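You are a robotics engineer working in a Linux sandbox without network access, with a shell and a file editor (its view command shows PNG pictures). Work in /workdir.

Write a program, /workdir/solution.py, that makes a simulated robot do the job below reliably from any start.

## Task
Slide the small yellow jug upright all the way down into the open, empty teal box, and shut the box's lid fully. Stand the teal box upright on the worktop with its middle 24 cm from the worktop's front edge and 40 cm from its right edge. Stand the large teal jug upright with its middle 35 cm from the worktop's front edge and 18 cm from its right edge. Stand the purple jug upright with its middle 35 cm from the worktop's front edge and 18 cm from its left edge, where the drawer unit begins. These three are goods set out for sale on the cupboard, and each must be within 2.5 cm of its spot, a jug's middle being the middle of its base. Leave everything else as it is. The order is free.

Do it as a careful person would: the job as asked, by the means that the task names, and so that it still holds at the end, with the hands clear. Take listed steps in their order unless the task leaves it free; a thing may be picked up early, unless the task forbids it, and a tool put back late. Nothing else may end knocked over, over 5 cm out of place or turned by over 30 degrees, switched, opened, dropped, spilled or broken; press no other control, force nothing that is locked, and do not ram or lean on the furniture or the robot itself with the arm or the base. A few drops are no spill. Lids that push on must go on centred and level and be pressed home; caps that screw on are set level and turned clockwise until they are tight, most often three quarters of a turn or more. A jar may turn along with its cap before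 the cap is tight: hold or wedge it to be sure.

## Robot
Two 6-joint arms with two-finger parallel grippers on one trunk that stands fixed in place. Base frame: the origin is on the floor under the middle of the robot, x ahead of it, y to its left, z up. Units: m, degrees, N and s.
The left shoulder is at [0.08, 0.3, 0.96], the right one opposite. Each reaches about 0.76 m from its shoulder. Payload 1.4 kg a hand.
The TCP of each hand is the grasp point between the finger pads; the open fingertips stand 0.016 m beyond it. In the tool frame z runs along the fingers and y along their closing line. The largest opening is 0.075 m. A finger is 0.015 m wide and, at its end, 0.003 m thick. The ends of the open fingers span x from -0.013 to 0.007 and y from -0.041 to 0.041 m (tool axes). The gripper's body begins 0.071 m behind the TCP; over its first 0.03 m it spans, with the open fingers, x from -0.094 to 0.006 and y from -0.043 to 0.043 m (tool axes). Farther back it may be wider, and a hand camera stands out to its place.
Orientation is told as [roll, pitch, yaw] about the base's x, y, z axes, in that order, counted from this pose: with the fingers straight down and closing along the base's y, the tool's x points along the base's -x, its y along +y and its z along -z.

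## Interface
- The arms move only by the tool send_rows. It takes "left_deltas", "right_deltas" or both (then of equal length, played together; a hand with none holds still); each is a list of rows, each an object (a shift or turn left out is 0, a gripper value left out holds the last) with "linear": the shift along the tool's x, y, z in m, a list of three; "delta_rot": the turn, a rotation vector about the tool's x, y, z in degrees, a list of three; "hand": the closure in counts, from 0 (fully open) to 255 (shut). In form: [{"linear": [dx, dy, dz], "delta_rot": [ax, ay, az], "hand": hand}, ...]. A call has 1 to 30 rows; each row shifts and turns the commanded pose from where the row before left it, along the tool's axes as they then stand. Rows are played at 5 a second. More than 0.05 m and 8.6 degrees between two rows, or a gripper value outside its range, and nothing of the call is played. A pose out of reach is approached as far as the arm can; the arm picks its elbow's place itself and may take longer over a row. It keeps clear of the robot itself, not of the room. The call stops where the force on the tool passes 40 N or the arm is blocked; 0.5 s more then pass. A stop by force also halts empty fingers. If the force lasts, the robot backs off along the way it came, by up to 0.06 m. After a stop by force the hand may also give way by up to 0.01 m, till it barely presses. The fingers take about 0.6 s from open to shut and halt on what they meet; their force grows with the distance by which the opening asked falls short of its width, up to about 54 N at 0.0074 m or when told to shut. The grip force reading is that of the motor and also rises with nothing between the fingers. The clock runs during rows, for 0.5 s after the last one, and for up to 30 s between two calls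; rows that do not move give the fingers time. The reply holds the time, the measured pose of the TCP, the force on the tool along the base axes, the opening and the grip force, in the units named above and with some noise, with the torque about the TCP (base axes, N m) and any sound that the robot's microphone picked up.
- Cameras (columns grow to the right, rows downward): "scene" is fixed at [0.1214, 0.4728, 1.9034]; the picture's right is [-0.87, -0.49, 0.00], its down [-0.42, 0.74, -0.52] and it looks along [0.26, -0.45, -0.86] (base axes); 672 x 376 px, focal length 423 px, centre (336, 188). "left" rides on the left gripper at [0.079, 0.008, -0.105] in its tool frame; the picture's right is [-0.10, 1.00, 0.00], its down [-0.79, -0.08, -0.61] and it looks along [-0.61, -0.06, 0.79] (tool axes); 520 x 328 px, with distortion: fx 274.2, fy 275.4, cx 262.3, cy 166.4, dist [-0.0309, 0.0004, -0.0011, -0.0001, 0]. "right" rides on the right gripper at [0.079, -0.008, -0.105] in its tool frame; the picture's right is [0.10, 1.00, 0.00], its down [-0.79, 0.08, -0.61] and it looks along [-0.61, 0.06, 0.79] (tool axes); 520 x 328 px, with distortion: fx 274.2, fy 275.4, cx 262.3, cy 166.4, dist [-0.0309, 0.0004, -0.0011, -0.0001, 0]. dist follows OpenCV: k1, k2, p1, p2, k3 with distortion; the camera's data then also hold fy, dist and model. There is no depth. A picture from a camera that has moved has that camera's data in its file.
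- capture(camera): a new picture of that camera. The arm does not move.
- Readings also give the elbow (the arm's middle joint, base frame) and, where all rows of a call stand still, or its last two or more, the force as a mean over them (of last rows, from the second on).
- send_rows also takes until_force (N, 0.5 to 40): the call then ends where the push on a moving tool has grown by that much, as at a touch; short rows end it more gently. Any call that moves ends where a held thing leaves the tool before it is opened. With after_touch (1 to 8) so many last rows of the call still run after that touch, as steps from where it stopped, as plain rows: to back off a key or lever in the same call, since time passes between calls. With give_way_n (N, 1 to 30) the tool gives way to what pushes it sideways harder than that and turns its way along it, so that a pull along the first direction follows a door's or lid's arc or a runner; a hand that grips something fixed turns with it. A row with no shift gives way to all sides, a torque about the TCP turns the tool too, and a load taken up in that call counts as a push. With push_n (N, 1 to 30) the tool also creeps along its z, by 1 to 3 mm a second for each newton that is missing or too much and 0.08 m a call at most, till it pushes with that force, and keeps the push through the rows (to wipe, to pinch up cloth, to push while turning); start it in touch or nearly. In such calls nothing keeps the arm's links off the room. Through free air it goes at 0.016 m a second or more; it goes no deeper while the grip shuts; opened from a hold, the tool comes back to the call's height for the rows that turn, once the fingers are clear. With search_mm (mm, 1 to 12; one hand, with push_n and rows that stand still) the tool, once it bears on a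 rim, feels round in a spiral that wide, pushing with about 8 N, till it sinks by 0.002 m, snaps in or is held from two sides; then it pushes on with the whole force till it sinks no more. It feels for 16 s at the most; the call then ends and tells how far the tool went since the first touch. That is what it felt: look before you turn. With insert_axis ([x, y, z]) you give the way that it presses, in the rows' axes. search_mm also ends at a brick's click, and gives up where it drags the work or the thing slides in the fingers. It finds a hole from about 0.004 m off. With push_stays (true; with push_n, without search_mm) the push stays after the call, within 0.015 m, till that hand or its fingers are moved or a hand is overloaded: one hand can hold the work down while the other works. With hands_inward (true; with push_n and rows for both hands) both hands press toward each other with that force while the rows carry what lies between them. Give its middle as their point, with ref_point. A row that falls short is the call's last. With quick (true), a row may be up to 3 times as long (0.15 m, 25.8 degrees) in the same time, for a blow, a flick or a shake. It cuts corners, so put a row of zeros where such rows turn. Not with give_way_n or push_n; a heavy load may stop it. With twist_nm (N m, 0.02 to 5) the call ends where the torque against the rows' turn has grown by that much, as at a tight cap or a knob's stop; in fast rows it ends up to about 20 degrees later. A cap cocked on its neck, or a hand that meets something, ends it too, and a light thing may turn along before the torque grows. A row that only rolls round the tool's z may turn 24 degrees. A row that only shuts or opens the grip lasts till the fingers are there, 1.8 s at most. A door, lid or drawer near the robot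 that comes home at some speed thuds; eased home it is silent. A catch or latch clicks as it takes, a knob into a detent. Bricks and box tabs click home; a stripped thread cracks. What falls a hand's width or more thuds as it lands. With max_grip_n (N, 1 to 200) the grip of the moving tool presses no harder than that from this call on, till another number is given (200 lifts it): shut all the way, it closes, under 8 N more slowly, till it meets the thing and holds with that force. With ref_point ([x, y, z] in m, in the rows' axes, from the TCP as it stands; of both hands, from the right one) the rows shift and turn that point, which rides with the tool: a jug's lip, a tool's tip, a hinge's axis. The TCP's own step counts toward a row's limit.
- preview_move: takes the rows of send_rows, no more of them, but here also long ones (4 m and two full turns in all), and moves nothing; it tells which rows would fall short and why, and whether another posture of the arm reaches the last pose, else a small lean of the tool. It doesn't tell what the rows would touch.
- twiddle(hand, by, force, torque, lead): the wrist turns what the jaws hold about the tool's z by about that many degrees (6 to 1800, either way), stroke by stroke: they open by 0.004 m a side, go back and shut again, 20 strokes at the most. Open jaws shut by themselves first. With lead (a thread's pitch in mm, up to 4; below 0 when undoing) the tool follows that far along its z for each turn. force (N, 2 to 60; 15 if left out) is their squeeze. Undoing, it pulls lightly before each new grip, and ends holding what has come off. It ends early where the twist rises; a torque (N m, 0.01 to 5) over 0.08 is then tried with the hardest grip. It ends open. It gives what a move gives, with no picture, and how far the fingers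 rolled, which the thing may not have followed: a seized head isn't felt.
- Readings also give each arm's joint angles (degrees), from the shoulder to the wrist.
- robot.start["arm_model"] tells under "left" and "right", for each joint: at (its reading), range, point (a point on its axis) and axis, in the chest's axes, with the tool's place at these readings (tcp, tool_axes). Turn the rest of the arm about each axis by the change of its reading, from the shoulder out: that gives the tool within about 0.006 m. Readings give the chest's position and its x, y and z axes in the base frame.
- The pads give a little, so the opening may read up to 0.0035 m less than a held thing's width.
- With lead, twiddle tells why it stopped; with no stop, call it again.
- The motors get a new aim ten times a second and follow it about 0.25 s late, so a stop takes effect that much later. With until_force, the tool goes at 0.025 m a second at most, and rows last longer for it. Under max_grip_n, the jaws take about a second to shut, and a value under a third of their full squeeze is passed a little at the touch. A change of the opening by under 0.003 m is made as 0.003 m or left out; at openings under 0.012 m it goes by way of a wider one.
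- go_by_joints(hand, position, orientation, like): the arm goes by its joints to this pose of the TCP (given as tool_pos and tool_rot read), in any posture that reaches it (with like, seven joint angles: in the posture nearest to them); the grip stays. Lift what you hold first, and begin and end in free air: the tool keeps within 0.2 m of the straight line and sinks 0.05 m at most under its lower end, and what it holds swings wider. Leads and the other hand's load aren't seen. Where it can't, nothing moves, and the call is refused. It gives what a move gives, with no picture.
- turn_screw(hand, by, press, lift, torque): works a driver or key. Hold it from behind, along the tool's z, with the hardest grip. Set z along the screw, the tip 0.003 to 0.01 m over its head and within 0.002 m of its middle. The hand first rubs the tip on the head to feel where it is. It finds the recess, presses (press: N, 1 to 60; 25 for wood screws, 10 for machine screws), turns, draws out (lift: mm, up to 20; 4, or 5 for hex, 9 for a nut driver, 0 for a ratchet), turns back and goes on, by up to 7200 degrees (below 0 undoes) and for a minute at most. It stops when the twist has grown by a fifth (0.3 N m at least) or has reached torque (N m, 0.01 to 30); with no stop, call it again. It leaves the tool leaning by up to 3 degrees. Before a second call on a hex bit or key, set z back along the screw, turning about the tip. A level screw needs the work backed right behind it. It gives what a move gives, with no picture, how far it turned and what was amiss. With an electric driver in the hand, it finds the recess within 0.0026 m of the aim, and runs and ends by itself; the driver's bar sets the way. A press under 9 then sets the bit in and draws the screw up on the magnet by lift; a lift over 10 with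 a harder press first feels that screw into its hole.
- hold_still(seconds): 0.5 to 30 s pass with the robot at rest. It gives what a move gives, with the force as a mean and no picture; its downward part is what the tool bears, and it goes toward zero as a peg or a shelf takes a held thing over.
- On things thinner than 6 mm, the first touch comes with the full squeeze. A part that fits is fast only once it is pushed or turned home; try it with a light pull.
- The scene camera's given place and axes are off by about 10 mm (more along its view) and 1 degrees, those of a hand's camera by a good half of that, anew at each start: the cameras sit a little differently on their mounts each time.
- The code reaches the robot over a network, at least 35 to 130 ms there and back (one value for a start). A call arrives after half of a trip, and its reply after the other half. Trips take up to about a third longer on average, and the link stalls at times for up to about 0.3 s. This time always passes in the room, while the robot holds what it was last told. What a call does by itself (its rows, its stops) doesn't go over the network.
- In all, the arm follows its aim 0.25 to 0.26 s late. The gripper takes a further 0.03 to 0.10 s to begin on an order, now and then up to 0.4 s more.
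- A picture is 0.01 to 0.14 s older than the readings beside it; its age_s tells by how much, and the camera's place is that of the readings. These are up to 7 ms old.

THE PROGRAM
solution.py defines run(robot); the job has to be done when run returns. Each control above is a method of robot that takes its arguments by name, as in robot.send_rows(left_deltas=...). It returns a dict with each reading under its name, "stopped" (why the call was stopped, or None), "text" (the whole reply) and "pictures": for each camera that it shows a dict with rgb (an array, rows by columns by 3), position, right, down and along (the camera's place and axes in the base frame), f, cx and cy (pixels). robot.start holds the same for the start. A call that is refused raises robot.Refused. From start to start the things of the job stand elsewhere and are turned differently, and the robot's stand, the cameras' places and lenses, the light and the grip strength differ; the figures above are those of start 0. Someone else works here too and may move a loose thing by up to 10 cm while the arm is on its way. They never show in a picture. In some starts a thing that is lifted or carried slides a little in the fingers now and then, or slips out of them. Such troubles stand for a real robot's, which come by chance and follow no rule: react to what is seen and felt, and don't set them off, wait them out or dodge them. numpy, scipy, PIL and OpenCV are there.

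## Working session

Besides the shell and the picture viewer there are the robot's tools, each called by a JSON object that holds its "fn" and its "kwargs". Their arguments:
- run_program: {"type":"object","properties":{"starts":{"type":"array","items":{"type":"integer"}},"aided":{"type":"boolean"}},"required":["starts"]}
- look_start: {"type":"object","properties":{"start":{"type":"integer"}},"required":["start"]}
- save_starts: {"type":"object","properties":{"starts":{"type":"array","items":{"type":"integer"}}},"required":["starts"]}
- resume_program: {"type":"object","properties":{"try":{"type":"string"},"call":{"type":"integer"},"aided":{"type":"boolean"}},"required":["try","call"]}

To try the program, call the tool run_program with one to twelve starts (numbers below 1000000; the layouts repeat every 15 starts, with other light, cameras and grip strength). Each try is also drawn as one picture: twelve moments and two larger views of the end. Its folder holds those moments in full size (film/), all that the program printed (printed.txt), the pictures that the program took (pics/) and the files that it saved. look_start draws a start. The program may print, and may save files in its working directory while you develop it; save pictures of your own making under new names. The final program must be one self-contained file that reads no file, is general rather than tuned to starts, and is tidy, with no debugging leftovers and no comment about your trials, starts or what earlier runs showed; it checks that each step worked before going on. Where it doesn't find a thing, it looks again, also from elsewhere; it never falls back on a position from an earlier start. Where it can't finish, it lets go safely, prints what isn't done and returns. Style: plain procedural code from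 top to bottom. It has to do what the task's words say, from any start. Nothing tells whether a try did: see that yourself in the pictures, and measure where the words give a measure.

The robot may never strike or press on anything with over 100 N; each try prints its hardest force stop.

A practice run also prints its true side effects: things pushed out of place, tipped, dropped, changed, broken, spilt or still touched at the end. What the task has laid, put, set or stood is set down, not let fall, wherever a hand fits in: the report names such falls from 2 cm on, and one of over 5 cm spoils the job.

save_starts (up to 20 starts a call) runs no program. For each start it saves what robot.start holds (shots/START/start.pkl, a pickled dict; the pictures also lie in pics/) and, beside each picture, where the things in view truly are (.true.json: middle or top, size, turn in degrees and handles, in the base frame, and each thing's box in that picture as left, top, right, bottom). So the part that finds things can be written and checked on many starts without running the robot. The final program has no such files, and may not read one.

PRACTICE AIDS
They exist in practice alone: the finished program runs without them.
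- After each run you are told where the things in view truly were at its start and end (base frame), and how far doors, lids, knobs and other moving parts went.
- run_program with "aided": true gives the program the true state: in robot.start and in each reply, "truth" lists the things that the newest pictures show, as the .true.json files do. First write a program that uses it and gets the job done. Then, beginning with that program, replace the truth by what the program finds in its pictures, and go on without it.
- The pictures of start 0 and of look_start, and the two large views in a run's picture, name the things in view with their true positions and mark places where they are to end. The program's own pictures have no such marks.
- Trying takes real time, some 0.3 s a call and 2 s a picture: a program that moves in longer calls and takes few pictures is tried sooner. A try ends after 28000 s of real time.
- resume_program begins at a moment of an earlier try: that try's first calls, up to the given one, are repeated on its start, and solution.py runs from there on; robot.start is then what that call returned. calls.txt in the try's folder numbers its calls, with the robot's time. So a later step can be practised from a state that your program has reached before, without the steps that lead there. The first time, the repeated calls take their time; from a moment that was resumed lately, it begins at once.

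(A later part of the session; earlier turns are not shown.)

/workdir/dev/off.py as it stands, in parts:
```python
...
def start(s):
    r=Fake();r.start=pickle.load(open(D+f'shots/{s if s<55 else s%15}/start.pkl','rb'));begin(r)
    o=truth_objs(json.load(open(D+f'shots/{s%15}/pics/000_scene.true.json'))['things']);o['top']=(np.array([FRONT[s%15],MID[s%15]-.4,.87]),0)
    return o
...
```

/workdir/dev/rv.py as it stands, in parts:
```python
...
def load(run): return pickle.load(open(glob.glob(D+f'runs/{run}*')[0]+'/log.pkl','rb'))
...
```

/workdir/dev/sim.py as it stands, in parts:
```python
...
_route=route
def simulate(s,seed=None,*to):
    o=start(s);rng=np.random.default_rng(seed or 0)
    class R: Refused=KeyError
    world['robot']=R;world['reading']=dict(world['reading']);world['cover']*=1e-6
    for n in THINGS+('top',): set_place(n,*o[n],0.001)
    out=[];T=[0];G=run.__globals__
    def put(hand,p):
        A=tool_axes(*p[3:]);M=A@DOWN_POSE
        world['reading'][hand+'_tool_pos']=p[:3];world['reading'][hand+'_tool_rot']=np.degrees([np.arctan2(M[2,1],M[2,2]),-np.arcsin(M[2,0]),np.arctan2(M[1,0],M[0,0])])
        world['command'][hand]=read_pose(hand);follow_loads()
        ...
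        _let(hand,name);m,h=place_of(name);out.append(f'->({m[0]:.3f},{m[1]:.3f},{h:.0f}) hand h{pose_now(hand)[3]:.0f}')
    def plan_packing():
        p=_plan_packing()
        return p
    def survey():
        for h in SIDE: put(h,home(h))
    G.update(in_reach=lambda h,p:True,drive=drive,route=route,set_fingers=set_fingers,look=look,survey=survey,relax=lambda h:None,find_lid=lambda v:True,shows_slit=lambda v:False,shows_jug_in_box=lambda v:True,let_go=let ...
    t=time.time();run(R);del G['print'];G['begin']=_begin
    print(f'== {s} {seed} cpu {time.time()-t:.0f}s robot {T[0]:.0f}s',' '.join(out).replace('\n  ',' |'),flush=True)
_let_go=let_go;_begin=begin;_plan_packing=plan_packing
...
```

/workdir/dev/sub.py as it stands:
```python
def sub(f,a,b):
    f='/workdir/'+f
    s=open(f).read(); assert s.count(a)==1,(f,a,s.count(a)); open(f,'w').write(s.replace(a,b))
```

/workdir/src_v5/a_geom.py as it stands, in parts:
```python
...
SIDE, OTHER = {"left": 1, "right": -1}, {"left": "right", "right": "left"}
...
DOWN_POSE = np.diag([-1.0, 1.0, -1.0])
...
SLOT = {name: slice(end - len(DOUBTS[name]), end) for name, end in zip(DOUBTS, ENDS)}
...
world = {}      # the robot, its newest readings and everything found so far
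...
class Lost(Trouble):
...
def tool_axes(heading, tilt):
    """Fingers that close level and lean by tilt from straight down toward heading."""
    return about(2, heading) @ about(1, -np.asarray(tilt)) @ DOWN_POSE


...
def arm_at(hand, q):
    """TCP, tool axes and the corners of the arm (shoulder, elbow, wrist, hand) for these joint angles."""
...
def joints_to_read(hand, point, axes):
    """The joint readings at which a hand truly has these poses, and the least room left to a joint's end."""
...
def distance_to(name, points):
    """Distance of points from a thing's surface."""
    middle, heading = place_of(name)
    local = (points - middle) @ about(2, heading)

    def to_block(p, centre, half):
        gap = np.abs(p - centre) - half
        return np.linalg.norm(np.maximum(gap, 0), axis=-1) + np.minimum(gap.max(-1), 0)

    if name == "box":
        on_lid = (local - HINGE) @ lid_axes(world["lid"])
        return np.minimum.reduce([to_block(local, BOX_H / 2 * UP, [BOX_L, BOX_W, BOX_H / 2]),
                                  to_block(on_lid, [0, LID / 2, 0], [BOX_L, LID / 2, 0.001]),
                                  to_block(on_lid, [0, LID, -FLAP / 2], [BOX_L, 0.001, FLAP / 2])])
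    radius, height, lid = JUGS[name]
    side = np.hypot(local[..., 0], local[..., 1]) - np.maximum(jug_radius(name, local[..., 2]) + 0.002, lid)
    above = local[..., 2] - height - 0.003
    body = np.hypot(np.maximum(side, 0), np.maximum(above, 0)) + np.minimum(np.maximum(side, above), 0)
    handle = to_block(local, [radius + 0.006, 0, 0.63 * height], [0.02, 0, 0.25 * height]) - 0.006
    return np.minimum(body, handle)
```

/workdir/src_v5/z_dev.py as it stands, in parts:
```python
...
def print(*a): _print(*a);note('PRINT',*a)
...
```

```bash
cd /workdir && cat src/c_motion.py src/d_look.py
```

```text
# ---------------------------------------------------------------- planning
# A pose is (x, y, z, heading, tilt) of the TCP as it truly is; a path is a list of poses joined by straight lines.
POSE_SCALE = np.array([1, 1, 1, 0.003, 0.003])     # a degree counts as so many metres
ARM_BALLS = 17


def pose_of(point, heading, tilt):
    return np.array([*point, heading, tilt], float)


def pose_now(hand):
    point, axes = hand_pose(hand)
    heading = heading_of(np.cross(axes[:, 1], UP))
    return pose_of(point, heading, np.degrees(np.arctan2(axes[:, 2] @ direction(heading), -axes[2, 2])))


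def shifted(pose, up=0.0, ahead=0.0, along=0.0):
    """Poses moved up, ahead (level) and along the fingers."""
    moved = np.array(pose, float)
    heading, tilt = moved[..., 3], moved[..., 4]
    moved[..., :3] += up * UP + ahead * direction(heading) + along * tool_axes(heading, tilt)[..., 2]
    return moved


def arm_balls(hand, q, gap):
    """Balls (centres, radii) that fill the fingers (the first eight), the gripper, its camera and the forearm."""
    finger = np.array([[0, 0.002, 0.01, 0.008], [-0.002, 0.004, -0.012, 0.01], [-0.008, 0.008, -0.035, 0.014],
                       [-0.014, 0.012, -0.06, 0.02]]) + [0, gap / 2, 0, 0]
    balls = np.vstack([finger, finger * [1, -1, 1, 1],
                       [[-0.022, 0.028, -0.095, 0.03], [-0.022, -0.028, -0.095, 0.03], [-0.06, 0, -0.1, 0.042],
                        [-0.044, 0, -0.16, 0.045], [0.04, 0, -0.105, 0.014], [0.079, 0, -0.105, 0.02]]])
    point, axes, corners = arm_at(hand, q + np.degrees(world["x"][SLOT[hand]][:6]))
    forearm = corners[..., 1:2, :] + np.array([[0.4], [0.7], [1.0]]) * (corners[..., 2:3, :] - corners[..., 1:2, :])
    centres = np.concatenate([point[..., None, :] + balls[:, :3] @ np.swapaxes(axes, -1, -2), forearm], -2)
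    return centres + world["x"][SLOT[hand]][12:15], np.r_[balls[:, 3], 0.04, 0.04, 0.045]


def thing_balls(name):
    """Balls (centres, radii) that fill a thing, in its own frame."""
    if name == "box":
        walls = np.vstack([lattice([-0.058, 0.058], [-0.037, 0.037], [0.02, 0.1, 0.175]),
                           lattice([0], [-0.033, 0.033], [0.02, 0.1, 0.175]),
                           lattice([-0.058, 0.058], [0], [0.02, 0.1, 0.175])])
        lid = lattice([-0.062, 0, 0.062], [0.045, 0.092], [-0.002]) @ lid_axes(world["lid"]).T + HINGE
        return np.vstack([walls, lid]), np.r_[[0.021] * len(walls), [0.016] * len(lid)]
    radius, height, lid = JUGS[name]
    z = height * np.array([0.3, 0.56, 0.84])
    foot = (radius - 0.014) * direction(np.arange(0, 360, 40)) + 0.012 * UP
    return (np.vstack([np.outer(z, UP), foot, handle_line(name, 5)[1:]]),
            np.r_[np.maximum(jug_radius(name, z), lid) + 0.003, [0.016] * 9, [0.008] * 4])


def filled(hand, poses, gap):
    """Balls (centres, radii) that fill an arm and, after it, its load at these poses; and the joints' room."""
    axes = tool_axes(poses[..., 3], poses[..., 4])
    q, room = joints_to_read(hand, poses[..., :3], axes)
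    centres, radii = arm_balls(hand, q, gap)
    for name, (holder, offset, turned) in world["held"].items():
        if holder == hand:
            points, sizes = thing_balls(name)
            points = poses[..., None, :3] + (offset + points @ turned.T) @ np.swapaxes(axes, -1, -2)
            centres, radii = np.concatenate([centres, points], -2), np.r_[radii, sizes]
    return centres, radii, room


def leeway(hand, poses, touching=None, gap=None):
    """For each pose: the least distance of the arm and its load from everything else, and the joints' room."""
    centres, radii, room = filled(hand, poses, finger_gap(hand) if gap is None else gap)
    front = place_of("top")[0][0] if "top" in world["known"] else 0.3
    x, y, z = np.moveaxis(centres, -1, 0)
    over_top = np.hypot(np.maximum(z - TOP, 0), np.maximum(front - 0.02 - x, 0))
    over_top[..., ARM_BALLS:] = 1
    shoulders = [np.linalg.norm(centres - shoulder, axis=-1) - 0.075 for shoulder in world["shoulder"].values()]
    gaps = np.minimum.reduce([over_top, front + DEPTH - x, np.hypot(x + 0.02, y) - 0.09, *shoulders]) - radii
    for name in others(*world["held"]):
        distance = distance_to(name, centres) - radii
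        if name == touching:
            distance[..., :8] = 1
        gaps = np.minimum(gaps, distance)
    other = OTHER[hand]
    for centre, radius in zip(*(part[[2, 6, 8, 9, 11, 13, 15, 16]] for part in
                                arm_balls(other, joints_for(other, *read_pose(other)), finger_gap(other)))):
        gaps = np.minimum(gaps, np.linalg.norm(centres - centre, axis=-1) - radii - radius - 0.035)
    return gaps.min(-1), room


def in_reach(hand, poses):
    """Ask the robot whether a hand can go through these poses without meeting the robot itself."""
    poses, rows, (point, axes) = np.array(poses), [], world["command"][hand]
    q = joints_to_read(hand, poses[:, :3], tool_axes(poses[:, 3], poses[:, 4]))[0]
    for target, target_axes in zip(*arm_at(hand, q)[:2]):
        rows.append({"linear": ((target - point) @ axes).tolist(),
                     "delta_rot": np.degrees(turn_vector(axes.T @ target_axes)).tolist()})
        point, axes = target, target_axes
    return "fall short" not in world["robot"].preview_move(**{hand + "_deltas": rows})["text"]


def waypoints(hand, start, goal, level):
    """Poses that a path may lead through. A level path keeps its load over the worktop; any load stays upright."""
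    spread = np.random.default_rng(0).random((2400, 5))
    ends = np.where(spread[:, :1] < 0.5, start, goal)
    if level:
        front, right, _ = place_of("top")[0]
        nodes = [front + 0.04, right + 0.06, goal[2], -80, goal[4]] + spread * [0.33, WIDTH - 0.12, 0, 160, 0]
        nodes[:, 3] = np.where(spread[:, 2] < 0.7, ends[:, 3] + nodes[:, 3] / 3, nodes[:, 3])
        for _, offset, _ in world["held"].values():
            nodes[:, :2] -= (tool_axes(nodes[:, 3], nodes[:, 4]) @ offset)[:, :2]
        return nodes
    nodes = [0.18, SIDE[hand] * 0.2 - 0.42, 0.98, -80, 10] + spread * [0.5, 0.84, 0.32, 160, 65]
    nodes[::2] = (ends + (spread[::-1] - [0.75, 0.5, 0.2, 0.5, 0.4]) * [0.24, 0.16, 0.18, 40, 30])[::2]
    if any(holder == hand for holder, _, _ in world["held"].values()):
        nodes[:, 2] = np.clip(nodes[:, 2], min(start[2], goal[2]) + 0.02, max(start[2], goal[2]) + 0.005)
        nodes[:, 4] = start[4] + (goal[4] - start[4]) * ramp(nodes[:, 2], start[2], goal[2] + 1e-6)
    return nodes


def route(hand, start, goal, level=False, gap=None):
    """A short path between two poses that keeps well clear of everything, or None."""
    ends = leeway(hand, np.array([start, goal]), gap=gap)[0]
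    least, steps = min(0.008, ends.min() - 0.003), np.linspace(0, 1, 17)[:, None]

    def costs(origin, targets):
        gaps, room = leeway(hand, origin + steps * (targets - origin)[:, None], gap=gap)
        length = np.linalg.norm((targets - origin) * POSE_SCALE, axis=1)
        tight = np.mean(ramp(gaps, 0.035, 0) ** 2, axis=1)
        blocked = (gaps.min(1) < least) | (room[:, 2:].min(1) < 1)
        return np.where(blocked, np.inf, 0.04 + length * (1 + 10 * tight)), tight

    cost, tight = costs(start, goal[None])
    if cost[0] < np.inf and tight[0] < 0.03 + 0.3 * ramp(ends.min(), 0.035, 0) ** 2:
        return [goal]
    nodes = waypoints(hand, start, goal, level)
    gaps, room = leeway(hand, nodes, gap=gap)
    nodes = np.vstack([start, goal, nodes[(gaps > 0.012) & (room > 3)][:300]])
    remaining = 1.4 * np.linalg.norm((nodes - goal) * POSE_SCALE, axis=1)
    best, parent, waiting = np.r_[0, np.full(len(nodes) - 1, np.inf)], {}, np.ones(len(nodes), bool)
    while True:
        ranks = np.where(waiting, best + remaining, np.inf)
        node = ranks.argmin()
        if ranks[node] == np.inf:
            return None
        if node == 1:
            break
        waiting[node] = False
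        near = np.argsort(np.linalg.norm((nodes - nodes[node]) * POSE_SCALE, axis=1) + 9 * ~waiting)[:50]
        near = np.union1d(near[waiting[near]], [1])
        for target, cost in zip(near, best[node] + costs(nodes[node], nodes[near])[0]):
            if cost < best[target]:
                best[target], parent[target] = cost, node
    path = [1]
    while parent[path[0]]:
        path.insert(0, parent[path[0]])
    return list(nodes[path])


# ---------------------------------------------------------------- moving
def follow_loads():
    """Move the estimate of a held thing along with its hand; it may have slid or swung in the fingers."""
    for name, (hand, offset, turned) in world["held"].items():
        point, axes = hand_pose(hand)
        lean = np.cross(UP, axes @ turned[:, 2])
        world["x"][SLOT[name]] = *(point + axes @ offset), *lean[:2], np.radians(heading_of(axes @ turned[:, 0]))
        shifts = np.c_[axes.T * [[0.005], [0.002], [0.005]], np.zeros((3, 3))]
        swings = axes.T * [[0.02], [0.07], [0.02]]
        doubts = np.vstack([shifts, np.c_[np.cross(swings, axes @ offset), swings]])
        world["cover"] = loosened(world["cover"], name, np.zeros(6))
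        world["cover"][SLOT[name], SLOT[name]] = doubts.T @ doubts


def hold_at(name, point, axes):
    """How a thing would sit in a hand with this pose: its middle and its axes in the tool's frame."""
    return (place_of(name)[0] - point) @ axes, axes.T @ axes_of(name)


def note_hold(hand, name):
    world["held"][name] = hand, *hold_at(name, *hand_pose(hand))


def play(hand, rows, **options):
    """Send rows and keep track of the commanded pose; tells whether they all ran."""
    for first in range(0, len(rows), 30):
        world["reading"] = world["robot"].send_rows(**{hand + "_deltas": rows[first:first + 30]}, **options)
        follow_loads()
        if world["reading"]["stopped"] or any("out of reach" in key for key in world["reading"]):
            world["command"][hand] = read_pose(hand)
            return False
    point, axes = world["command"][hand]
    for row in rows:
        point = point + axes @ row.get("linear", [0, 0, 0])
        axes = axes @ turn(np.radians(row.get("delta_rot", [0, 0, 0])))
    world["command"][hand] = point, axes
    return True


def command_poses(hand, points, axes_list, **options):
    """Take the commanded pose through these poses, a row each where the step allows it."""
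    rows, (point, axes) = [], world["command"][hand]
    for target, target_axes in zip(points, axes_list):
        shift, spin = target - point, turn_vector(axes.T @ target_axes)
        parts = int(max(np.linalg.norm(shift) / 0.045, np.linalg.norm(spin) / 0.14)) + 1
        for _ in range(parts):
            rows.append({"linear": (shift @ axes / parts).tolist(), "delta_rot": np.degrees(spin / parts).tolist()})
            axes = axes @ turn(spin / parts)
        point = target
    return play(hand, rows, **options)


def strain(hand):
    """How far each joint's command lies ahead of its reading (degrees): the soft joints trail under load."""
    return joints_for(hand, *world["command"][hand]) - joints_for(hand, *read_pose(hand))


def drive(hand, path, speed=0.15, ahead=None, **options):
    """Take a hand along a path, starting and ending gently, with the command so far ahead as to make up for the
    joints' present strain; tells whether nothing stopped it."""
    path = np.array([pose_now(hand), *path])
    marks = np.r_[0, np.cumsum(np.linalg.norm(np.diff(path, axis=0) * POSE_SCALE, axis=1) + 1e-6)]
    count = int(np.ceil(marks[-1] / (0.2 * speed)))
    rising = np.minimum(1, np.arange(1, count + 3) / 3)
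    weights = np.minimum(rising, rising[::-1]) if count > 1 else [1]
    shares = np.cumsum(weights) / np.sum(weights)
    poses = np.stack([np.interp(shares * marks[-1], marks, column) for column in path.T], 1)
    q = joints_to_read(hand, poses[:, :3], tool_axes(poses[:, 3], poses[:, 4]))[0]
    q += np.maximum(JOINTS_LOW[2] - q[:, 2:3], 0) * [0, -0.5, 1, -0.5, 0, 0]    # at full stretch the tilt is kept
    q += np.clip(strain(hand) if ahead is None else ahead, -4, 4)
    return command_poses(hand, *arm_at(hand, np.clip(q, JOINTS_LOW, JOINTS_HIGH))[:2], **options)


def relax(hand):
    """Bring the command back to where the hand is, so that it presses on nothing."""
    command_poses(hand, *([part] for part in read_pose(hand)))


def settle(hand, goal, within=0.0015):
    """Make up for the soft joints, in free air, till the hand is at its goal."""
    for _ in range(3):
        miss = np.linalg.norm((pose_now(hand) - goal) * POSE_SCALE * [1, 1, 1, 0.3, 0.3])
        if miss < within or not drive(hand, [goal]):
            break


def go(hand, goal, speed=0.17, within=0.004):
    """Take a hand to a pose by a clear path."""
    path = route(hand, pose_now(hand), goal)
    if path is None:
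        raise Trouble(f"there is no clear way for the {hand} hand")
    if not drive(hand, path, speed) and np.linalg.norm(pose_now(hand)[:3] - goal[:3]) > 0.015:
        raise Trouble(f"the {hand} hand was stopped on its way")
    settle(hand, goal, within)


def set_fingers(hand, gap, force=200):
    """Open the fingers to this gap, or shut them (0) with at most this force; returns the gap they end at."""
    play(hand, [{"hand": int(round(255 * (1 - gap / 0.075)))}, {}, {}], max_grip_n=force)
    return finger_gap(hand)
# ---------------------------------------------------------------- looking round
def home(hand):
    return np.array([0.24, 0.3 * SIDE[hand], 1.12, -12 * SIDE[hand], 33])


def go_home(hand):
    if np.linalg.norm((pose_now(hand) - home(hand)) * POSE_SCALE) > 0.03:
        go(hand, home(hand), within=0.02)
    if finger_gap(hand) < 0.073:
        set_fingers(hand, 0.075)


def vantage(hand, name, height, heading, distance):
    """A free pose from which a hand's camera sees a thing, as near as may be to this heading and distance."""
    point = place_of(name)[0] + height * UP
    off, farther, tilt = lattice([0, -12, 12, -25, 25, -40, 40, -60, 60], [0, -0.04, 0.05, 0.1, 0.18],
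                                 [42, 34, 26, 50, 58]).T
    eyes = point - (distance + farther)[:, None] * tool_axes(heading + off, tilt + 30)[..., 2]
    poses = np.c_[eyes - tool_axes(heading + off, tilt) @ [0.079, 0, -0.105], heading + off, tilt]
    gaps, room = leeway(hand, poses, gap=0.075)
    cost = np.abs(off) / 25 + np.abs(farther) / 0.06 + np.abs(tilt - 42) / 16 + 8 * ramp(gaps, 0.04, 0.01)
    for other in others(name, *world["held"]):
        sight = eyes[:, None] + np.linspace(0, 0.9, 15)[:, None] * (point - eyes)[:, None]
        cost += 4 * ramp(distance_to(other, sight).min(1), 0.035, -0.01)
    best = poses[np.argsort(cost + 99 * ((room < 6) | (gaps < 0.01)))[:8]]
    return next((pose for pose in best if in_reach(hand, [pose])), best[0])


def look(*cameras, at=None):
    """Take a picture with each camera and bring the estimate up to date; returns the things that were seen.
    A jug's handle is sought anew if the look is meant for that jug, or if it has been moved."""
    before = {name: place_of(name)[0] for name in JUGS}
    views = [study(take(camera)) for camera in cameras]
    seen = {name for view in views for name in view["fits"]}
    for name in seen & set(JUGS) - set(world["held"]):
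        if name == at or np.linalg.norm(place_of(name)[0] - before[name]) > 0.012:
            find_handle(name, [view for view in views if name in view["fits"]])
    for name in seen & set(world["held"]):
        note_hold(world["held"][name][0], name)
    world["views"] = views
    return seen


def watch(hand, name):
    """Look at a thing with a free hand's camera and the scene's, and from nearer by if these don't show it."""
    if name in look(hand, "scene"):
        return
    go(hand, vantage(hand, name, 0.15, -48 * SIDE[hand], 0.45), within=0.02)
    seen = look(hand)
    go_home(hand)
    if name not in seen:
        raise Lost(f"the {LABELS[name]} is not to be seen")


def survey():
    """Find the things and the worktop, and learn how the cameras and arms are off."""
    views = {hand: [] for hand in SIDE}
    for hand, side in SIDE.items():
        views[hand].append(take(hand))
        if pose_now(hand)[2] < 1.0:
            drive(hand, [np.array([0.24, 0.3 * side, 1.0, 0, 12])], 0.2)
        for pose in ([0.24, 0.2 * side, 1.08, -30 * side, 27], [0.26, 0.17 * side, 1.15, -25 * side, 42], home(hand)):
            drive(hand, [np.array(pose)], 0.2)
            views[hand].append(take(hand))
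        if not world["known"]:
            learn_fingers(hand, views[hand])
    views = [take("scene"), *(views[hand][k] for k in (3, 2, 1) for hand in SIDE)]
    seen = {name for view in views for name in study(view)["fits"]}
    world["known"] &= seen | {"top"}
    spot_things(views)
    if not others():
        raise Lost("none of the things was found")
    spotted = others(*seen)
    seen |= {name for view in views for name in study(view, spotted)["fits"]}
    if "top" not in world["known"]:
        spot_worktop(views)
        for view in views:
            study(view, ["top"])
    world["known"] &= seen | {"top"}
    for name in others("box"):
        find_handle(name, views, trust=0)
    if "box" in world["known"]:
        find_lid(views)
```

```bash
cd /workdir && cat src/e_task.py
```

```text
# ---------------------------------------------------------------- taking hold of things
# The large jugs are too heavy to hang from their handles, so they are slid by them. The yellow jug is taken by its
# lid, the box by its left wall. For each: the fingers' opening before, the gap when it is held, and the lift.
OPENING = {"teal": 0.075, "purple": 0.075, "yellow": 0.075, "box": 0.03}
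HELD_GAP = {"teal": (0.007, 0.018), "purple": (0.007, 0.018), "yellow": (0.056, 0.068), "box": (0.001, 0.006)}
LIFT = {"teal": -0.002, "purple": -0.002, "yellow": 0.012, "box": 0.008}
TILTS = {"teal": (55, 48, 62, 40), "purple": (55, 62, 48, 40), "yellow": (45, 55, 35, 63),
         "box": (58, 65, 50, 40, 30, 72)}


def grip_pose(name, heading, tilt):
    """The pose in which a hand takes hold of a thing; only the yellow jug leaves the heading free."""
    middle, facing = place_of(name)
    if name == "box":
        back, depth = (0.035, 0.003) if tilt > 70 else (0.015, 0.011)      # a flat, shallow grip reaches farthest
        return pose_of(middle + about(2, facing) @ [-back, BOX_W - 0.001, BOX_H - depth], facing, tilt)
    radius, height, _ = JUGS[name]
    if name == "yellow":
        return shifted(pose_of(middle + (height - 0.001) * UP, heading, tilt), ahead=-0.003)
    return pose_of(middle + (radius + 0.021) * direction(facing) + 0.468 * height * UP, wrap(facing + 180), tilt)


def short_of(name, pose):
    """Where a hand stands just before it takes hold of a thing, and just after it has let go."""
    return shifted(pose, up=0.032, along=-0.035) if name == "box" else shifted(pose, along=-0.045)


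def discomfort(gaps, room):
    """The cost of poses that are tight or near the end of the arm's reach; infinite where they can't be taken."""
    return np.where((gaps > 0.004) & (room > 4), 2 * ramp(gaps, 0.03, 0) ** 2 + 1.5 * ramp(room, 22, 0) ** 2, np.inf)


def grip_cost(hand, name, grip):
    across = 1.5 * ramp(-SIDE[hand] * grip[1], 0.08, 0.2)
    return across + discomfort(*leeway(hand, np.array([grip, short_of(name, grip)]), name, OPENING[name])).max()


def off_handle(heading):
    """The angle between a heading and the line through the yellow jug's handle."""
    return np.abs(wrap(2 * (place_of("yellow")[1] - heading))) / 2


def holds(hand, name):
    return HELD_GAP[name][0] < finger_gap(hand) < HELD_GAP[name][1]


def check_hold(hand, name):
    if not holds(hand, name):
        raise Trouble(f"the {LABELS[name]} is not in the {hand} hand")


def look_before(hand, name, grip):
    """Bring a hand near a thing and look whether it still stands where it did."""
    middle, facing = place_of(name)
    go(hand, vantage(hand, name, 0.11, grip[3] - 12 * (name == "box"), 0.33 if name == "box" else 0.28), within=0.02)
    if name not in look(hand, at=name) and name not in look("scene"):
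        raise Lost(f"the {LABELS[name]} is not to be seen")
    if np.linalg.norm(place_of(name)[0] - middle) > 0.015 or abs(wrap(place_of(name)[1] - facing)) > 14:
        raise Trouble(f"the {LABELS[name]} has been moved")


def take_hold(hand, name, grip):
    """Reach for a thing, look once more, and shut the fingers on it."""
    grip = grip_pose(name, *grip[3:])
    if OPENING[name] < 0.07:
        set_fingers(hand, OPENING[name])
    go(hand, short_of(name, grip), 0.12)
    if name not in look(hand, at=name) and name not in look("scene"):
        raise Trouble(f"the {LABELS[name]} is not to be seen from close by")
    planned, grip = grip, grip_pose(name, *grip[3:])
    if np.linalg.norm(grip[:3] - planned[:3]) > 0.015 or grip_cost(hand, name, grip) == np.inf:
        raise Trouble(f"the {LABELS[name]} has been moved")
    settle(hand, short_of(name, grip), 0.003)
    drive(hand, [grip], 0.05)
    settle(hand, grip, 0.002)
    world["taken"] = pose_now(hand)
    set_fingers(hand, 0)
    note_hold(hand, name)
    check_hold(hand, name)
    if LIFT[name] > 0:
        drive(hand, [shifted(grip, up=LIFT[name])], 0.04)
        settle(hand, shifted(grip, up=LIFT[name]), 0.003)
        check_hold(hand, name)


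def let_go(hand, name):
    """Set a held thing down where it is, open the fingers and draw back."""
    if LIFT[name] > 0 and holds(hand, name):
        pose = pose_now(hand)
        drive(hand, [shifted(pose, up=world["taken"][2] - 0.002 - pose[2])], 0.03, ahead=0)
    relax(hand)
    set_fingers(hand, OPENING[name])
    del world["held"][name]
    set_place(name, *place_of(name), 0.005)
    clear = short_of(name, pose_now(hand))
    drive(hand, [clear], 0.07)
    settle(hand, clear, 0.012)


# ---------------------------------------------------------------- moving things over the worktop
def heading_cost(name, headings):
    """The box is to stand lengthwise, the large jugs with their handles in front, the yellow one like the box."""
    if name == "box":
        return np.where(np.abs(headings) < 32, ((headings - 3) / 14) ** 2, np.inf)
    if name == "yellow":
        return np.abs(wrap(2 * (headings - 10))) / 40 + 0.3 * (np.abs(headings) < 90)
    return (wrap(headings - 180) / 30) ** 2


def plan_move(name, places, tries=4):
    """The best way to take a thing to one of these places (x, y, cost): cost, hand, grip and path; or None."""
    middle, facing = place_of(name)
    headings = [h for h in range(-80, 81, 10) if off_handle(h) < 62] if name == "yellow" else [0]
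    row, spin = lattice(np.arange(len(places)), np.arange(-130, 131, 10 if name == "yellow" else 5)).T
    goals, base = places[row.astype(int), :2], places[row.astype(int), 2] + heading_cost(name, wrap(facing + spin))
    chosen = np.argsort(base + np.abs(spin) / 300)[:400]
    goals, spin, base = goals[chosen], spin[chosen], (base + np.abs(spin) / 300)[chosen]
    options = []
    for hand in SIDE:
        for heading in headings:
            for rank, tilt in enumerate(TILTS[name]):
                grip = grip_pose(name, heading, tilt)
                cost = grip_cost(hand, name, grip) + 0.15 * rank + world["failed"].count((name, hand, tilt))
                if cost == np.inf:
                    continue
                ends = np.tile(shifted(grip, up=LIFT[name]), (len(spin), 1))
                ends[:, :2], ends[:, 3] = goals + (about(2, spin) @ (grip[:3] - middle))[:, :2], grip[3] + spin
                hold = hand, *hold_at(name, grip[:3], tool_axes(*grip[3:]))
                world["held"][name] = hold
                costs = cost + base + discomfort(*leeway(hand, ends, gap=OPENING[name]))
                costs += np.where(leeway(hand, short_of(name, ends))[1] > 2, 0, np.inf)
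                del world["held"][name]
                if costs.min() < np.inf:
                    options.append((costs.min(), hold, grip, ends[costs.argmin()]))
    for cost, hold, grip, end in sorted(options, key=lambda option: option[0])[:tries]:
        world["held"][name] = hold
        path = route(hold[0], shifted(grip, up=LIFT[name]), end, level=True, gap=HELD_GAP[name][1])
        del world["held"][name]
        if path and in_reach(hold[0], [short_of(name, grip), grip, *path]):
            return cost, hold[0], grip, path
    return None


def places_aside(other, name, places):
    """Places (x, y, cost) near by for one thing, from which it lets another be taken to the given places."""
    middle, facing = place_of(other)
    found, state = [], world["x"][SLOT[other]]
    grid = place_of("top")[0] + lattice(np.arange(0.065, 0.35, 0.03), np.linspace(0.06, WIDTH - 0.06, 24), [0])
    costs = 8 * np.linalg.norm(grid - middle, axis=1) + 0.3
    if other in ("teal", "purple"):
        for needed in (spot_of("box")[:2], loading_place()):
            costs += 2 * ramp(np.linalg.norm(grid[:, :2] - needed, axis=1), 0.2, 0.12)
        grid, costs = np.vstack([grid, spot_of(other)]), np.r_[costs, -1]
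    points, sizes = thing_balls(other)
    for thing in others(other):
        gaps = (distance_to(thing, grid[:, None] + points @ about(2, facing).T) - sizes).min(1)
        costs += np.where(gaps > 0.02, ramp(gaps, 0.04, 0.02), np.inf)
    for k in np.argsort(costs)[:np.isfinite(costs).sum()]:
        state[:2] = grid[k, :2]
        plan = plan_move(name, places, 1)
        if plan:
            found.append([*grid[k, :2], costs[k] + 2 * plan[0]])
        if len(found) == 12:
            break
    state[:2] = middle[:2]
    return np.array(found)


def make_way(name, places, spare):
    """Move aside a thing that keeps the named one from being taken to these places."""
    rest = sorted(others(name), key=lambda other: np.linalg.norm(place_of(other)[0] - place_of(name)[0]))
    for ignored, other in [([], other) for other in rest] + [(rest[1:], other) for other in rest[:1]]:
        world["known"] -= {other, *ignored}
        blocks = plan_move(name, places, 2) is not None
        world["known"].add(other)
        aside = places_aside(other, name, places) if blocks else []
        world["known"] |= set(ignored)
        if len(aside):
            return move(other, aside, spare - 1)
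    raise Trouble(f"the {LABELS[name]} is out of reach")


def move(name, places, spare=2):
    """Take a thing to the best of these places (x, y, cost), first moving aside what is in the way."""
    plan = plan_move(name, places)
    for _ in range(spare):
        if not plan:
            make_way(name, places, spare)
            plan = plan_move(name, places)
    if not plan:
        raise Trouble(f"there is no way to move the {LABELS[name]}")
    _, hand, grip, path = plan
    offset = hold_at(name, grip[:3], tool_axes(*grip[3:]))[0]
    goal = path[-1][:3] + tool_axes(*path[-1][3:]) @ offset
    look_before(hand, name, grip)
    world["failed"].append((name, hand, grip[4]))       # a grip that fails is less likely to be chosen again
    take_hold(hand, name, grip)
    path[-1][:2] = (goal - tool_axes(*path[-1][3:]) @ world["held"][name][1])[:2]
    arrived = drive(hand, path, 0.09 if name == "yellow" else 0.07)
    check_hold(hand, name)
    for _ in range(2):
        miss = (goal - place_of(name)[0])[:2]
        if arrived and np.linalg.norm(miss) > 0.004:
            drive(hand, [pose_now(hand) + np.r_[miss, 0, 0, 0]], 0.04)
    let_go(hand, name)
    world["failed"].pop()
    go_home(hand)
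    if name not in look(hand, "scene", at=name) and name not in look(OTHER[hand], at=name):
        raise Lost(f"the {LABELS[name]} is not to be seen where it was set down")


def spot_of(name):
    return place_of("top")[0] + [*SPOTS[name], 0]


def miss_of(name):
    return np.linalg.norm((place_of(name)[0] - spot_of(name))[:2])


def set_out(name):
    """Stand a thing on its spot."""
    if miss_of(name) > NEAR_ENOUGH:
        move(name, np.array([[*spot_of(name)[:2], 0]]))
    if miss_of(name) > NEAR_ENOUGH:
        raise Trouble(f"the {LABELS[name]} is {100 * miss_of(name):.1f} cm from its spot")


# ---------------------------------------------------------------- packing
def pose_in_box(height, lean):
    """The pose that holds the yellow jug, leaning by this much, with its lowest point so far over the worktop and
    all of it that is under the rim or about to be in the middle of the box."""
    _, offset, turned = world["held"]["yellow"]
    middle, facing = place_of("box")
    radius = JUGS["yellow"][0]
    outer = handle_line("yellow")
    points = np.vstack([radius * direction(np.arange(0, 360, 15)), outer + [0.006, 0, 0]])
    tilt = np.degrees(np.arctan2(-turned[0, 2], -turned[2, 2])) + lean
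    points = (offset + points @ turned.T) @ tool_axes(0, tilt).T
    lift = height - points[:, 2].min()
    inside = points[points[:, 2] + lift < max(BOX_H + 0.035, height + 0.03), 0]
    local = [-(inside.min() + inside.max()) / 2, -points[:24, 1].mean(), lift]
    return pose_of(middle + about(2, facing) @ local, facing, tilt)


def way_into_box(lean):
    """Over the rim, the arm reaches only with flat fingers, and these fit into the box only when steep: so the jug
    goes in leaning a little, and is righted on the way down."""
    stages = (BOX_H + 0.014, lean), (BOX_H - 0.025, lean), (0.135, lean / 2), (0.1, 0), (0.05, 0), (0.006, -8)
    return np.array([pose_in_box(*stage) for stage in stages])


def best_lean():
    """For the yellow jug as it is held: the cost of the easiest way into the box, and its lean."""
    leans = np.array([16, 13, 10, 7, 4])
    rooms = np.array([filled("right", way_into_box(lean), 0.063)[2].min() for lean in leans])
    costs = 2 * discomfort(1.0, rooms) + (leans / 11) ** 2
    return costs.min(), leans[costs.argmin()]


def plan_packing():
    """The best grip for the right hand to put the yellow jug into the box as they stand, or None."""
    options = []
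    for heading in (h for h in range(-40, 61, 5) if off_handle(h) < 18):
        for tilt in (38, 42, 46, 50, 54):
            grip = grip_pose("yellow", heading, tilt)
            cost = grip_cost("right", "yellow", grip) + off_handle(heading) / 15 + tilt / 12
            world["held"]["yellow"] = "right", *hold_at("yellow", grip[:3], tool_axes(*grip[3:]))
            options.append((cost + best_lean()[0], grip))
            del world["held"]["yellow"]
    cost, grip = min(options, key=lambda option: option[0], default=(np.inf, None))
    return grip if cost < np.inf else None


def loading_place():
    """Near the front edge, where both hands reach the box."""
    return np.array([max(place_of("top")[0][0] + 0.085, 0.44), -0.125])


def set_up_packing():
    """Stand the yellow jug at the front right, in line with the box, and the box beside it."""
    right, (x, y) = place_of("top")[0][1], loading_place()
    stands = lattice([x, x + 0.025, x + 0.05], np.arange(y - 0.215, max(right + 0.058, y - 0.3), -0.02), [0])
    stands = np.vstack([stands, [x, right + 0.06, 1]])
    stands[:, 2] += 8 * np.linalg.norm(stands[:, :2] - [x, y - 0.255], axis=1)
    for _ in range(4):
        middle, facing = place_of("box")
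        if np.linalg.norm(stands[:, :2] - place_of("yellow")[0][:2], axis=1).min() > 0.025 or off_handle(15) > 32:
            move("yellow", stands)
        elif np.linalg.norm(middle[:2] - [x, y]) > 0.02 or abs(facing - 3) > 12:
            move("box", np.array([[x, y, 0], [x, y + 0.012, 0.5]]))
        elif plan_packing() is not None:
            return
        else:
            move("yellow", stands)
    if plan_packing() is None:
        raise Trouble("the yellow jug and the box could not be lined up")


def line_up(lean):
    """Bring the held jug over the middle of the box, by the pictures."""
    for _ in range(4):
        look("right")
        check_hold("right", "yellow")
        if not {"yellow", "box"} <= look("left") and not {"yellow", "box"} <= look("scene"):
            raise Trouble("the jug and the box are not both to be seen")
        goal = way_into_box(lean)[0]
        miss = np.abs((goal - pose_now("right"))[:3] @ about(2, goal[3]))
        if miss[0] > 0.04 or miss[1] > 0.02:
            raise Trouble("the box has been moved")
        for _ in range(4):
            if np.all(np.abs((goal - pose_now("right"))[:3] @ about(2, goal[3])) < [0.007, 0.0012, 0.006]):
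                break
            drive("right", [goal], 0.04)
        if miss[1] < 0.004:
            return


def look_into_box():
    """Make sure from above that the yellow jug stands down in the box."""
    for _ in range(2):
        middle, facing = place_of("box")
        above = middle + about(2, facing) @ [-0.04, 0, BOX_H + 0.055]
        steep, flat = pose_of(above, facing, 36), pose_of(above, facing, 44)
        go("right", steep if leeway("right", steep)[1] > 6 else flat, 0.1, within=0.01)
        if "box" in look("right") and shows_jug_in_box(world["views"][0]):
            world["packed"] = True
            break
    go_home("right")
    if not world["packed"]:
        raise Lost("the yellow jug is neither in the box nor to be seen elsewhere")


def slide_into_box():
    """Take the yellow jug over the box, slide it down and let it go."""
    set_up_packing()
    go("left", vantage("left", "box", 0.18, -48, 0.38), within=0.02)
    if "box" not in look("left") or not find_lid(world["views"]) or world["lid"] < 100:
        raise Trouble("the box is not seen to stand open")
    grip = plan_packing()
    if grip is None:
        raise Trouble("the box has been moved")
    look_before("right", "yellow", grip)
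    take_hold("right", "yellow", grip)
    look("right", "left")
    lean = best_lean()[1]
    go("right", shifted(pose_now("right"), up=0.055), 0.06, within=0.02)
    check_hold("right", "yellow")
    go("right", shifted(way_into_box(lean)[0], up=0.006), 0.11, within=0.008)
    for _ in range(3):
        line_up(lean)
        way, carrying = way_into_box(lean), strain("right")
        drive("right", [way[1]], 0.03)
        check_hold("right", "yellow")
        if pose_now("right")[2] < way[1][2] + 0.011:
            break
        drive("right", [way[0]], 0.04, ahead=carrying)
    else:
        raise Trouble("the jug does not go in past the box's rim")
    drive("right", way[2:5], 0.05)
    if holds("right", "yellow"):
        if pose_now("right")[2] > way[4][2] + 0.012:
            raise Trouble("the jug sticks in the box")
        drive("right", way[5:], 0.03)
    relax("right")
    set_fingers("right", 0.068)
    del world["held"]["yellow"]
    world["known"].remove("yellow")
    drive("right", [shifted(pose_now("right"), up=0.045, along=-0.01)], 0.05)
    set_place("box", *place_of("box"), 0.005)
    go_home("left")


def pack():
    """Put the yellow jug into the box. If it is nowhere to be seen, it may be in there already."""
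    if "yellow" in world["known"]:
        slide_into_box()
    if not world["packed"]:
        look_into_box()


# ---------------------------------------------------------------- shutting the lid
def pose_on_lid(angle, heading, tilt, along=-0.04, out=0.07, off=0.014):
    """Shut fingers on the lid's outer face, so far along the hinge and out from it, when the lid has this angle."""
    middle, facing = place_of("box")
    return pose_of(middle + about(2, facing) @ (HINGE + lid_axes(angle) @ [along, out, off]), facing + heading, tilt)


def way_of_lid(heading, tilt):
    """The fingers come from behind the lid, swing it over, and end on its free edge."""
    first = shifted(pose_on_lid(world["lid"], heading, tilt, off=0.04), along=-0.025)
    swing = [pose_on_lid(angle, heading, tilt) for angle in np.linspace(world["lid"], min(world["lid"], 15), 8)]
    return np.array([first, *swing, pose_on_lid(0, heading, tilt, -0.025, 0.08)])


def shut_lid():
    """Swing the lid over and press it home."""
    options = []
    for hand in SIDE:
        for heading, tilt in lattice([15, 5, 25, -10, 35], [55, 60, 65, 70, 45]):
            way = way_of_lid(heading, tilt)
            cost = discomfort(*leeway(hand, way[0], gap=0))
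            world["known"].remove("box")
            cost += discomfort(*leeway(hand, way, gap=0)).max() + abs(heading - 15) / 30 + abs(tilt - 55) / 30
            world["known"].add("box")
            options.append((cost, hand, heading, tilt))
    cost, hand, heading, tilt = min(options)
    if cost == np.inf:
        raise Trouble("the box's lid is out of reach")
    look_before(hand, "box", way_of_lid(heading, tilt)[0])
    set_fingers(hand, 0, 15)
    middle, way = place_of("box")[0], way_of_lid(heading, tilt)
    go(hand, way[0], 0.12)
    watch(OTHER[hand], "box")
    if np.linalg.norm(place_of("box")[0] - middle) > 0.01:
        raise Trouble("the box has been moved")
    if world["lid"] > 100 and miss_of("box") > NEAR_ENOUGH + 0.004:
        raise Trouble("the box is no longer on its spot")
    drive(hand, way[1:], 0.06)
    press = 0.1 if world["lid"] == AJAR else 0.065      # the soft arm presses about 1 N for each centimetre
    drive(hand, [shifted(way[-1], up=-press)], 0.02, ahead=0)
    drive(hand, [shifted(way[-1], up=0.04)], 0.05, ahead=0)
    world["lid"] = AJAR
    set_fingers(hand, 0.075)
    go(hand, vantage(hand, "box", 0.16, way[-1][3], 0.3), within=0.02)
    seen = "box" in look(hand, "scene") and find_lid(world["views"])
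    if seen and world["lid"] == AJAR and not shows_slit(world["views"][0]):
        world["lid"] = 0
    go_home(hand)
    if world["lid"] > 0:
        raise Trouble("the box's lid is not seen to be shut")


# ---------------------------------------------------------------- the job
def recover(trouble):
    """Set down what is held, bring the hands home, and look again."""
    for name, (hand, _, _) in list(world["held"].items()):
        if holds(hand, name) and pose_now(hand)[2] > world["taken"][2] + 0.03:
            if distance_to("box", place_of(name)[0] + 0.02 * UP) < 0.01:
                drive(hand, [way_into_box(10)[0]], 0.05)
            go(hand, shifted(world["taken"], up=LIFT[name]), 0.1)
        let_go(hand, name)
    for hand in SIDE:
        go_home(hand)
    if isinstance(trouble, Lost) or not set(others()) <= look("scene", "left", "right"):
        survey()


def attempt(step, needs, *arguments, tries=4):
    """Do a step, and after any trouble look again and try anew; tells whether it worked."""
    for _ in range(tries):
        try:
            if "trouble" in world:
                recover(world.pop("trouble"))
            for name in set(needs) - world["known"]:
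                raise Lost(f"the {LABELS[name]} was not found")
            step(*arguments)
            return True
        except (Trouble, world["robot"].Refused) as trouble:
            print(f"Trouble: {trouble}.")
            world["trouble"] = trouble
    return False


def finish_box():
    """The box is held by its rim, so it goes to its spot before its lid is shut."""
    if world["lid"] > 100:
        set_out("box")
    if world["lid"] > 0:
        shut_lid()


def inspect():
    """Look at everything once more, with the hands clear."""
    for hand in SIDE:
        go_home(hand)
    if not set(SPOTS) <= look("scene", "left", "right"):
        survey()
    elif world["lid"] < 100:
        find_lid(world["views"])


def undone():
    """What is still amiss, in words."""
    faults = [] if world["packed"] else ["the yellow jug is not in the box"]
    if world["lid"] > 0:
        faults.append("the box's lid is not shut")
    for name in SPOTS:
        if not {name, "top"} <= world["known"]:
            faults.append(f"the {LABELS[name]} is not seen to stand on the worktop")
        elif miss_of(name) > ALLOWED - 0.005:
            faults.append(f"the {LABELS[name]} is {100 * miss_of(name):.1f} cm from its spot")
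    return faults


def run(robot):
    begin(robot)
    attempt(survey, [])
    for _ in range(2):
        attempt(set_out, ["teal"], "teal")
        attempt(pack, ["box"])
        attempt(set_out, ["purple"], "purple")
        if world["packed"]:
            attempt(finish_box, ["box"])
        attempt(inspect, [])
        if not undone():
            print("Done.")
            return
    print("Not done: " + "; ".join(undone()) + ".")
```

```bash
cd /workdir && cp -r src src_v6 && cat dev/sub.py && python - <<'EOF'
import sys
sys.path.insert(0,'dev')
from sub import sub
sub('src/a_geom.py','''    handle = to_block(local, [radius + 0.006, 0, 0.63 * height], [0.02, 0, 0.25 * height]) - 0.006
    return np.minimum(body, handle)''','''    beyond_handle = to_block(local[..., ::2], [radius + 0.001, 0.6 * height], [0, 0.28 * height - 0.025]) - 0.025
    return np.minimum(body, np.hypot(np.maximum(beyond_handle, 0), local[..., 1]) - 0.006)''')
sub('src/e_task.py','TILTS = {"teal": (55, 48, 62, 40),','TILTS = {"teal": (62, 58, 55, 48),')
EOF
./build.sh && cd dev && export OMP_NUM_THREADS=1 && time python marg.py
```

```text
def sub(f,a,b):
    f='/workdir/'+f
    s=open(f).read(); assert s.count(a)==1,(f,a,s.count(a)); open(f,'w').write(s.replace(a,b))
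1713 solution.py
128 sd right [0.3 0.3 0.3 1.2 1.3 1.9]
0 teal any 1.00 {62: 0.78, 58: 1.0, 55: 0.99, 48: 0.02} purple any 1.00 {55: 1.0, 62: 1.0, 48: 1.0, 40: 0.27}
1 teal any 1.00 {62: 1.0, 58: 1.0, 55: 0.98, 48: 0.02} purple any 1.00 {55: 1.0, 62: 1.0, 48: 1.0, 40: 0.27}
2 teal any 1.00 {62: 1.0, 58: 1.0, 55: 0.98, 48: 0.02} purple any 1.00 {55: 1.0, 62: 1.0, 48: 1.0, 40: 0.26}
3 teal any 1.00 {62: 1.0, 58: 1.0, 55: 0.98, 48: 0.02} purple any 1.00 {55: 1.0, 62: 1.0, 48: 1.0, 40: 0.3}
4 teal any 1.00 {62: 1.0, 58: 1.0, 55: 0.98, 48: 0.02} purple any 1.00 {55: 1.0, 62: 1.0, 48: 1.0, 40: 0.28}
5 teal any 1.00 {62: 1.0, 58: 1.0, 55: 0.98, 48: 0.02} purple any 1.00 {55: 1.0, 62: 1.0, 48: 1.0, 40: 0.32}
6 teal any 1.00 {62: 1.0, 58: 1.0, 55: 0.98, 48: 0.02} purple any 1.00 {55: 1.0, 62: 1.0, 48: 1.0, 40: 0.3}
7 teal any 1.00 {62: 1.0, 58: 1.0, 55: 0.98, 48: 0.02} purple any 1.00 {55: 1.0, 62: 1.0, 48: 1.0, 40: 0.27}
8 teal any 1.00 {62: 1.0, 58: 1.0, 55: 0.98, 48: 0.02} purple any 1.00 {55: 1.0, 62: 1.0, 48: 1.0, 40: 0.27}
9 teal any 1.00 {62: 1.0, 58: 1.0, 55: 0.98, 48: 0.02} purple any 1.00 {55: 1.0, 62: 1.0, 48: 1.0, 40: 0.28}
10 teal any 1.00 {62: 1.0, 58: 1.0, 55: 0.98, 48: 0.02} purple any 1.00 {55: 1.0, 62: 1.0, 48: 1.0, 40: 0.28}
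11 teal any 1.00 {62: 1.0, 58: 1.0, 55: 0.98, 48: 0.02} purple any 1.00 {55: 1.0, 62: 1.0, 48: 1.0, 40: 0.3}
12 teal any 1.00 {62: 1.0, 58: 1.0, 55: 0.98, 48: 0.02} purple any 1.00 {55: 1.0, 62: 1.0, 48: 0.98, 40: 0.27}
13 teal any 1.00 {62: 1.0, 58: 1.0, 55: 0.98, 48: 0.02} purple any 1.00 {55: 1.0, 62: 1.0, 48: 1.0, 40: 0.27}
14 teal any 1.00 {62: 1.0, 58: 1.0, 55: 0.98, 48: 0.02} purple any 1.00 {55: 1.0, 62: 1.0, 48: 0.99, 40: 0.3}
real	0m9.382s
user	0m9.240s
sys	0m0.052s
```

```bash
cd /workdir/dev && export OMP_NUM_THREADS=1 && python - <<'EOF'
s=open('sim.py').read()
s=s.replace("def simulate(s,seed=None,*to):\n    o=start(s);rng=np.random.default_rng(seed or 0)","ERRS=pickle.load(open('errs.pkl','rb'))\ndef simulate(s,err,seed=None,*to):\n    o=start(s);rng=np.random.default_rng(seed or 0)\n    for h in SIDE: world['x'][SLOT[h]]=ERRS[err%1000][SLOT[h]]*(1+0.5*(err//1000))")
s=s.replace("A=tool_axes(*p[3:]);M=A@DOWN_POSE\n        world['reading'][hand+'_tool_pos']=p[:3];","q=joints_to_read(hand,p[:3],tool_axes(*p[3:]))[0];P,A,_=arm_at(hand,q);M=A@DOWN_POSE\n        world['reading'][hand+'_tool_pos']=P;")
s=s.replace("print(f'== {s} {seed} cpu","print(f'== {s} e{err} {seed} cpu")
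open('sime.py','w').write(s)
EOF
head -5 off.py; time python sime.py 0:3 7:50 | cut -c1-900
```

```text
import pickle,json,time,sys,os,glob
import numpy as np, cv2
np.set_printoptions(precision=4,suppress=True,linewidth=200)
D=os.path.dirname(os.path.abspath(__file__))+'/../'
for f in sorted(glob.glob(D+'src/[a-y]_*.py')): exec(compile(open(f).read(),f,'exec'))
== 0 e3 None cpu 8s robot 135s  | r:teal h-0 t62 ->(0.665,-0.270,-180) hand h-0  | r:yellow h10 t55 ->(0.440,-0.380,-169) hand h50  | l:box h-0 t58 ->(0.440,-0.125,5) hand h5  | r:yellow h10 t50 (route 6 g18) (route 1 g5)  | l:purple h0 t62 ->(0.665,0.170,-180) hand h0  | r:box h5 t58 ->(0.555,-0.050,5) hand h5  | lid right h15.0 t70.0 c0.8  | Done.
== 7 e50 None cpu 6s robot 135s  | r:teal h-0 t62 ->(0.715,-0.270,-170) hand h10  | r:yellow h-0 t45 ->(0.450,-0.380,7) hand h10  | l:box h-0 t58 ->(0.450,-0.125,5) hand h5  | r:yellow h5 t50 (route 6 g18) (route 1 g5)  | l:purple h-0 t62 ->(0.715,0.170,-180) hand h0  | r:box h5 t58 ->(0.605,-0.050,5) hand h5  | lid right h15.0 t70.0 c0.8  | Done.
real	0m14.623s
user	0m14.496s
sys	0m0.125s
```

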